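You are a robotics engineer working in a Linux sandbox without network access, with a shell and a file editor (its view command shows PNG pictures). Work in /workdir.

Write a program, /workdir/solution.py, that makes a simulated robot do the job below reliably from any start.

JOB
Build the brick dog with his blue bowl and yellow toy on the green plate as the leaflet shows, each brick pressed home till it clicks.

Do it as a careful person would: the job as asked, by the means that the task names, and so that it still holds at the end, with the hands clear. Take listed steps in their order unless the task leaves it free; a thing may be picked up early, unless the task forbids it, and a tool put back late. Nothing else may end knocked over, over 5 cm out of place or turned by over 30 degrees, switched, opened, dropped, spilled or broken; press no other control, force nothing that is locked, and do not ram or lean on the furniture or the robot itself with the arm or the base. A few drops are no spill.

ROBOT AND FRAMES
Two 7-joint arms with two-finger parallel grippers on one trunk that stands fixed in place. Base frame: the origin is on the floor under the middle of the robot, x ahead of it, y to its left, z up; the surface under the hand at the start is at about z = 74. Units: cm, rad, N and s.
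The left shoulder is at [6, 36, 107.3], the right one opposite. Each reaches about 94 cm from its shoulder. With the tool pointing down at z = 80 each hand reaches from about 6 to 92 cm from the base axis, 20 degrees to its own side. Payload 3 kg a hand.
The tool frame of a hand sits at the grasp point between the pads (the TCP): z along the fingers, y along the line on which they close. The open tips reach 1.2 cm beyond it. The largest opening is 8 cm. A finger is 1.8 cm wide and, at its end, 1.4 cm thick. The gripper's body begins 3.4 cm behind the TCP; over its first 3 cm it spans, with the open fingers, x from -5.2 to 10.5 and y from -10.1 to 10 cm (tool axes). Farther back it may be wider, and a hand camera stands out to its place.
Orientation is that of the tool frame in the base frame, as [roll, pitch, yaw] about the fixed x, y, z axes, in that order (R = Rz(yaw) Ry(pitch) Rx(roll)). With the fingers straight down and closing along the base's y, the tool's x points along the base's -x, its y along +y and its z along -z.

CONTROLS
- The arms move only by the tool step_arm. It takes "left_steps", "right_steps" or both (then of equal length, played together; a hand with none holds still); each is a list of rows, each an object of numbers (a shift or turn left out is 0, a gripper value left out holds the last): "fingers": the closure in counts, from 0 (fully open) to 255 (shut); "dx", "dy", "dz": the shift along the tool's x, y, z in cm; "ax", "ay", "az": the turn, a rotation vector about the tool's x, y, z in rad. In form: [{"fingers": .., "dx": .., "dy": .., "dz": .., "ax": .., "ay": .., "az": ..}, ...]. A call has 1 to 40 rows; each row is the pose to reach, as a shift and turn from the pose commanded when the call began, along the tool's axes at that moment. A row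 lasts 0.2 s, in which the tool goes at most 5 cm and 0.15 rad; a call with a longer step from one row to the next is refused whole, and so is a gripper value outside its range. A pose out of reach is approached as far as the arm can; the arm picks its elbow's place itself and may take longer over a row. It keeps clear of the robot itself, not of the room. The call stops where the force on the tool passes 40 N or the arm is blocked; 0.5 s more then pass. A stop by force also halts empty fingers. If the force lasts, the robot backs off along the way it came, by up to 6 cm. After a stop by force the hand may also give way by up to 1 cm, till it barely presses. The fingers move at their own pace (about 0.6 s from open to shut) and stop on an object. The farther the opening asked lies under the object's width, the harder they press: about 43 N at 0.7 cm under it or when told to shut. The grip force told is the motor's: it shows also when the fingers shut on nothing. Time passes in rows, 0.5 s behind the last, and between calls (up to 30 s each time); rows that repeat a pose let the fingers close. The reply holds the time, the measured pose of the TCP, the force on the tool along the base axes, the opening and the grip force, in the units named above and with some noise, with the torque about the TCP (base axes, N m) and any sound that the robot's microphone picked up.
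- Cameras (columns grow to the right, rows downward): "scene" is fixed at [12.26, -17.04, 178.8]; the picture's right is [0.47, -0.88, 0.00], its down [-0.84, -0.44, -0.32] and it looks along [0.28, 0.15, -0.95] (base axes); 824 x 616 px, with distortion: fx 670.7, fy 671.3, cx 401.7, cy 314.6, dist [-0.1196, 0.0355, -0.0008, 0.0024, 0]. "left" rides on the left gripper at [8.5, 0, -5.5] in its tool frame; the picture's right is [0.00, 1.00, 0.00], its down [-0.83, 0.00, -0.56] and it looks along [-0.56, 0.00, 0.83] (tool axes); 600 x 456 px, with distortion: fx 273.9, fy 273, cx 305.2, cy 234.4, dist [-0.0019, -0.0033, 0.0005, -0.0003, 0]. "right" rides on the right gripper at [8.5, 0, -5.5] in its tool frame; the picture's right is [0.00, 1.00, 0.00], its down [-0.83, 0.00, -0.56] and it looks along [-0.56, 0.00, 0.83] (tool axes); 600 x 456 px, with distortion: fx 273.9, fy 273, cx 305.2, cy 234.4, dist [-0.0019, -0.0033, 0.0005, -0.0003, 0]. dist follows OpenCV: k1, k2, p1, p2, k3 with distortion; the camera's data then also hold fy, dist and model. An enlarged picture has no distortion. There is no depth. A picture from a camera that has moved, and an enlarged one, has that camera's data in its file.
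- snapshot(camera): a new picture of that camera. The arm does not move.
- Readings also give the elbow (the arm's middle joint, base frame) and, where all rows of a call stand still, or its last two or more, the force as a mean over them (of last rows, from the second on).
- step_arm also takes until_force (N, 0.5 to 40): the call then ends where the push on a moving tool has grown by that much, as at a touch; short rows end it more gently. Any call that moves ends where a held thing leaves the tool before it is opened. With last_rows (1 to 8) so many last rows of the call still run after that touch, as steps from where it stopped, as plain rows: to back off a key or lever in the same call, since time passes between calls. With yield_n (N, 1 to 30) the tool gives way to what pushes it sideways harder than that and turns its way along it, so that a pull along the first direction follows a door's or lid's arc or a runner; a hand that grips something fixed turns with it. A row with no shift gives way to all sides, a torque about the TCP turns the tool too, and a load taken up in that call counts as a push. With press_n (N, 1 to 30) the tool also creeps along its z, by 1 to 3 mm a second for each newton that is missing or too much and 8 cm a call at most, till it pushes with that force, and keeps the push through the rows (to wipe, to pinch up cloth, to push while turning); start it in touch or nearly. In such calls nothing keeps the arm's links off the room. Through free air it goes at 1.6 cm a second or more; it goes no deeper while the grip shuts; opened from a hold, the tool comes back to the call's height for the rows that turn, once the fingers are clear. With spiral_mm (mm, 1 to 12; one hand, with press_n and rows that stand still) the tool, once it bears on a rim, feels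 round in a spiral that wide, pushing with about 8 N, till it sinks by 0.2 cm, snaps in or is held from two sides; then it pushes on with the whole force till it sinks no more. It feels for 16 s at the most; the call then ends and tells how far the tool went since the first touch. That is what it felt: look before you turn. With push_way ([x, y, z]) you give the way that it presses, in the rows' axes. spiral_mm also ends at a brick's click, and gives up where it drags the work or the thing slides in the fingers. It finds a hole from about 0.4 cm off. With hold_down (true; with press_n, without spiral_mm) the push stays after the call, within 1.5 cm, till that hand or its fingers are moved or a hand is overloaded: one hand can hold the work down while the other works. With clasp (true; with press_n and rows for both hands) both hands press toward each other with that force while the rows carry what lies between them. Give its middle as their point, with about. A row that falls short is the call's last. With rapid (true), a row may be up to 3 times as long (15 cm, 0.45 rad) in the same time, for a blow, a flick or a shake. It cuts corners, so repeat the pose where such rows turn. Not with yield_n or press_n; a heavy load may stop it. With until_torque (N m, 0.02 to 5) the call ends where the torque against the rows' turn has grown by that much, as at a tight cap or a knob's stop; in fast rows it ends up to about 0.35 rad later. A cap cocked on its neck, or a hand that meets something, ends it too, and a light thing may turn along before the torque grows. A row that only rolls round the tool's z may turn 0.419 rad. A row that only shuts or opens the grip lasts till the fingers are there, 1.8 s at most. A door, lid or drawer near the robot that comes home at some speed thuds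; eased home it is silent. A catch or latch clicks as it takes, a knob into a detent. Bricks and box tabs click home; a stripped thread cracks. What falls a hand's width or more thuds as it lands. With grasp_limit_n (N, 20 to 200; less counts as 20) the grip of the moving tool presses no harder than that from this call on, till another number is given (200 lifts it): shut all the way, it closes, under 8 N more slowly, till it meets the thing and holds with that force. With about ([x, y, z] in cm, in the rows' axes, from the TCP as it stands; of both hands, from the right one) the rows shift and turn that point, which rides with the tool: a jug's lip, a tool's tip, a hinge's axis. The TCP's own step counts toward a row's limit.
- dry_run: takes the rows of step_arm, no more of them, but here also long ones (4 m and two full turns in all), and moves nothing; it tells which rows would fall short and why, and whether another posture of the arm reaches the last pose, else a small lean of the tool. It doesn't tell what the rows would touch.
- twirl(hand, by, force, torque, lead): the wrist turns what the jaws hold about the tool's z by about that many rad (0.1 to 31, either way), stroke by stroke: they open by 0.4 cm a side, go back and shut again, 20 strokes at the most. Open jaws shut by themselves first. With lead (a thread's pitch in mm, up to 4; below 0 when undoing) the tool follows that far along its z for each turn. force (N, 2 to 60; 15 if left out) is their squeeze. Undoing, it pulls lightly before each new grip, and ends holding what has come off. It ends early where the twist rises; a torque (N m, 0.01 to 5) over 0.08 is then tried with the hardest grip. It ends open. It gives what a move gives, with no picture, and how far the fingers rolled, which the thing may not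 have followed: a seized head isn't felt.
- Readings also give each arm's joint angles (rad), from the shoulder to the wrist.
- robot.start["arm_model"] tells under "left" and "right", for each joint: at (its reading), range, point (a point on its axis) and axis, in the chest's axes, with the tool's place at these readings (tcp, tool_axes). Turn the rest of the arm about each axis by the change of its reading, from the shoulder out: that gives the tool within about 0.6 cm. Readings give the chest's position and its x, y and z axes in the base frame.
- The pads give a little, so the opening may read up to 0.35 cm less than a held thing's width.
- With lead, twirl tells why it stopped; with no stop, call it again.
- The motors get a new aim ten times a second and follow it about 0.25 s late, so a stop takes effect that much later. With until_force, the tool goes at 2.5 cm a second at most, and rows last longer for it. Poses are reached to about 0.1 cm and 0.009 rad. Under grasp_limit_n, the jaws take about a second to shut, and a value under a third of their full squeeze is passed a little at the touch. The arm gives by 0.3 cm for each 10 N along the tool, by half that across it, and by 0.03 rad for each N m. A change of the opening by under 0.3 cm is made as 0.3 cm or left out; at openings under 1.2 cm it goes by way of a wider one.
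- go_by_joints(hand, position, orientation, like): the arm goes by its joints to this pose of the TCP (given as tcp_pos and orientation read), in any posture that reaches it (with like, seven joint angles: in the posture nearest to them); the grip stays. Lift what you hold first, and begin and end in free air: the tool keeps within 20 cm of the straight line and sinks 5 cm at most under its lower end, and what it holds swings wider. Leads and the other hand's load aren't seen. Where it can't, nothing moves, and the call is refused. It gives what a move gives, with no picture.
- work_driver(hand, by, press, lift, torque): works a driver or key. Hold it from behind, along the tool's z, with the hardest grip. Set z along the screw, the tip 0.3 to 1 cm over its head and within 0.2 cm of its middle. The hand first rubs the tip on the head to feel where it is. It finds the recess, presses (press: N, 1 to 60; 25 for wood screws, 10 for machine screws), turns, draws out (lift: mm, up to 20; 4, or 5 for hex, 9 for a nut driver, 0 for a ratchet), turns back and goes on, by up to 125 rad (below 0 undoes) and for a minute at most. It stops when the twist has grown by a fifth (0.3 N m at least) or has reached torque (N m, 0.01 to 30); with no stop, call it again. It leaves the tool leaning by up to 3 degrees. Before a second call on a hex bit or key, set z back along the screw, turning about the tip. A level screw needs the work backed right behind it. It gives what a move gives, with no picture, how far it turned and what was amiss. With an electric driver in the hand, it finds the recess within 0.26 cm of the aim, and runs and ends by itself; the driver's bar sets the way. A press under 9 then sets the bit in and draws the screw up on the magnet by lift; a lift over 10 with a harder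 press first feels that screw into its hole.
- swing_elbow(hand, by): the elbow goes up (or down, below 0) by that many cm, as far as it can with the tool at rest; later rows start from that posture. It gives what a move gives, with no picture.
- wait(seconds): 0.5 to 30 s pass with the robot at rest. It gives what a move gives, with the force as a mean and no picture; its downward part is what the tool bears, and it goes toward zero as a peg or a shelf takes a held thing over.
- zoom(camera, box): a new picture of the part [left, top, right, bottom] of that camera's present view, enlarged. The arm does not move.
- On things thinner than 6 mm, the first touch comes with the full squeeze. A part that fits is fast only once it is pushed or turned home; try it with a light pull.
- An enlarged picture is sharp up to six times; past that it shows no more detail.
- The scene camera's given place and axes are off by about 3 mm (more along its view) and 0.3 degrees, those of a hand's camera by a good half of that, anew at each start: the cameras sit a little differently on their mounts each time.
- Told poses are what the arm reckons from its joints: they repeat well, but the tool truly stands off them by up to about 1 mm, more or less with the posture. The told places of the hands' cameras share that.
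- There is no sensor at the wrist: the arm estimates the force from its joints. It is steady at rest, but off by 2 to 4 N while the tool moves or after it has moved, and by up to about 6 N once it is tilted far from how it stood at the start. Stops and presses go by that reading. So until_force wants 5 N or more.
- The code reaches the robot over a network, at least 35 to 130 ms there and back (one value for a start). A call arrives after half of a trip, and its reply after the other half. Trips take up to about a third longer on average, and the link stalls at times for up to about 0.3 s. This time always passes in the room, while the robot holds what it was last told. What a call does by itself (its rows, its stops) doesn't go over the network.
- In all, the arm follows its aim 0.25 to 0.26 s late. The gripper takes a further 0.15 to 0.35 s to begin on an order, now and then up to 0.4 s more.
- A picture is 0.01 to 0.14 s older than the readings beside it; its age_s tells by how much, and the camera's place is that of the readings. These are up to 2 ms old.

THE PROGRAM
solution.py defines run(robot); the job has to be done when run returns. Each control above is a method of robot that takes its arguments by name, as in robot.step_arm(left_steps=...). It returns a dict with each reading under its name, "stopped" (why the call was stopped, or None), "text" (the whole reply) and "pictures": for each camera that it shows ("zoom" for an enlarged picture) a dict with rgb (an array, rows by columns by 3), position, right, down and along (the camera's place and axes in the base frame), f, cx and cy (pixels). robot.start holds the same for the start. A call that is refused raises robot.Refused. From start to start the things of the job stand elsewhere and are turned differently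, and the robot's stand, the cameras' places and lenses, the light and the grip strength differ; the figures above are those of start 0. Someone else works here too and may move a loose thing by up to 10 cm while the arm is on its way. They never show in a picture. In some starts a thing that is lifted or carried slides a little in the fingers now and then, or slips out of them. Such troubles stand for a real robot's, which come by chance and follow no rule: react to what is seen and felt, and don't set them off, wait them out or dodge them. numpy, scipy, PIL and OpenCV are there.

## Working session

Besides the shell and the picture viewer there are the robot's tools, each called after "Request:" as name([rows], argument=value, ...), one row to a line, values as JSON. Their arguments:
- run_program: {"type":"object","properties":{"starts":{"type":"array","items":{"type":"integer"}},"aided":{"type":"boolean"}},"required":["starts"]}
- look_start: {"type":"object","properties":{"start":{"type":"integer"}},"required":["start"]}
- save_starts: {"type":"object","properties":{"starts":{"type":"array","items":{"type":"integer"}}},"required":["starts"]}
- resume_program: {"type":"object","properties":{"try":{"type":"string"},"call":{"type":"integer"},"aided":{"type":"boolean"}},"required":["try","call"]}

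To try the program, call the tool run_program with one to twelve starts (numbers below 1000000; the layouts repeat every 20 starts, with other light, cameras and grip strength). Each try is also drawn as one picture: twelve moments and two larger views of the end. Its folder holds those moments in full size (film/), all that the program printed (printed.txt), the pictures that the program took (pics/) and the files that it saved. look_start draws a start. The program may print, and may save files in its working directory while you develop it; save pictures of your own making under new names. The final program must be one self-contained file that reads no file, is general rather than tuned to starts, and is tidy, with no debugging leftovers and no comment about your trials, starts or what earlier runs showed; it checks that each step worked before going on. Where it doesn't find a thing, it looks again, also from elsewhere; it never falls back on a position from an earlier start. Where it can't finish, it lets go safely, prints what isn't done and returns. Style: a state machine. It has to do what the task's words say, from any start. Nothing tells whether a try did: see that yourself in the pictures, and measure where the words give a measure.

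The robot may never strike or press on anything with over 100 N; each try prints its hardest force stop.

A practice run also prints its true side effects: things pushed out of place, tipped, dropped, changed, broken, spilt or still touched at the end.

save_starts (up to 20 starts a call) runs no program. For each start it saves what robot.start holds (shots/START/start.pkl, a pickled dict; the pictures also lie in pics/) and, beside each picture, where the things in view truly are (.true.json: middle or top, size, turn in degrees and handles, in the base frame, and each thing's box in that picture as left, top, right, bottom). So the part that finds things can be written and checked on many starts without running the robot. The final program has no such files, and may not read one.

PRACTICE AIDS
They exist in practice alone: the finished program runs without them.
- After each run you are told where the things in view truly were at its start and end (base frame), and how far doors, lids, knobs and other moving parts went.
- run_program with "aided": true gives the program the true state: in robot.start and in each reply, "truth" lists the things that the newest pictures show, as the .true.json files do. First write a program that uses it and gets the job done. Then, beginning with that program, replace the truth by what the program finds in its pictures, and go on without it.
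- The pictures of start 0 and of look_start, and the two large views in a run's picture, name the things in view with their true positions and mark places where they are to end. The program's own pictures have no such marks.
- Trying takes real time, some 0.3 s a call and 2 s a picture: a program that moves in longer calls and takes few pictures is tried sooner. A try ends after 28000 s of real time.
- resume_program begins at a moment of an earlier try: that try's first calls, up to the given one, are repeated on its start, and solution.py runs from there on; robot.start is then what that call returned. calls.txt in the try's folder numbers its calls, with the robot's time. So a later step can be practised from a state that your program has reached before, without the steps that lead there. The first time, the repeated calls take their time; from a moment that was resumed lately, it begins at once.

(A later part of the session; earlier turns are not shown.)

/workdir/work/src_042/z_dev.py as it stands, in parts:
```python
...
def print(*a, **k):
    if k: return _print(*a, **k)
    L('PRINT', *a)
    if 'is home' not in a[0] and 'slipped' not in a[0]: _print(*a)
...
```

View /workdir/runs/043_start113/film.png

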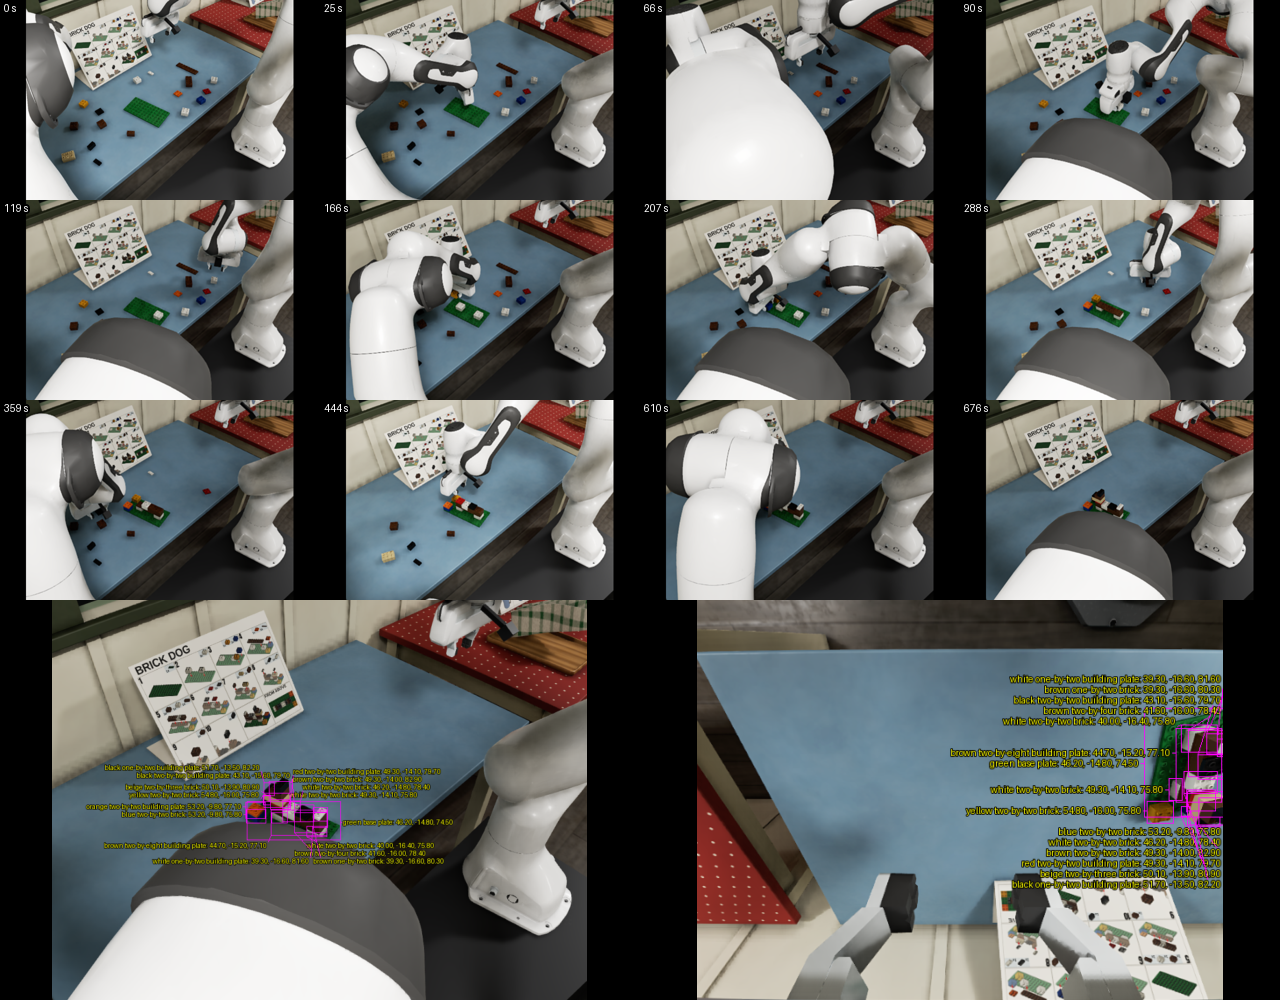

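```bash
cd /workdir && ls runs/043_start113/film; python -c "
import cv2,glob
for p in sorted(glob.glob('runs/043_start113/film/*'))+['runs/043_start113/film.png']:
    im=cv2.imread(p); print(p, None if im is None else im.shape)
"; python -m py_compile solution.py && echo ok; grep -nE "open\(|pickle|imread|imwrite|truth|np\.load|np\.save" solution.py
```

```text
00_0s.png
01_25s.png
02_66s.png
03_90s.png
04_119s.png
05_166s.png
06_207s.png
07_288s.png
08_359s.png
09_444s.png
10_610s.png
11_676s.png
runs/043_start113/film/00_0s.png (400, 640, 3)
runs/043_start113/film/01_25s.png (400, 640, 3)
runs/043_start113/film/02_66s.png (400, 640, 3)
runs/043_start113/film/03_90s.png (400, 640, 3)
runs/043_start113/film/04_119s.png (400, 640, 3)
runs/043_start113/film/05_166s.png (400, 640, 3)
runs/043_start113/film/06_207s.png (400, 640, 3)
runs/043_start113/film/07_288s.png (400, 640, 3)
runs/043_start113/film/08_359s.png (400, 640, 3)
runs/043_start113/film/09_444s.png (400, 640, 3)
runs/043_start113/film/10_610s.png (400, 640, 3)
runs/043_start113/film/11_676s.png (400, 640, 3)
runs/043_start113/film.png (1000, 1280, 3)
ok
```

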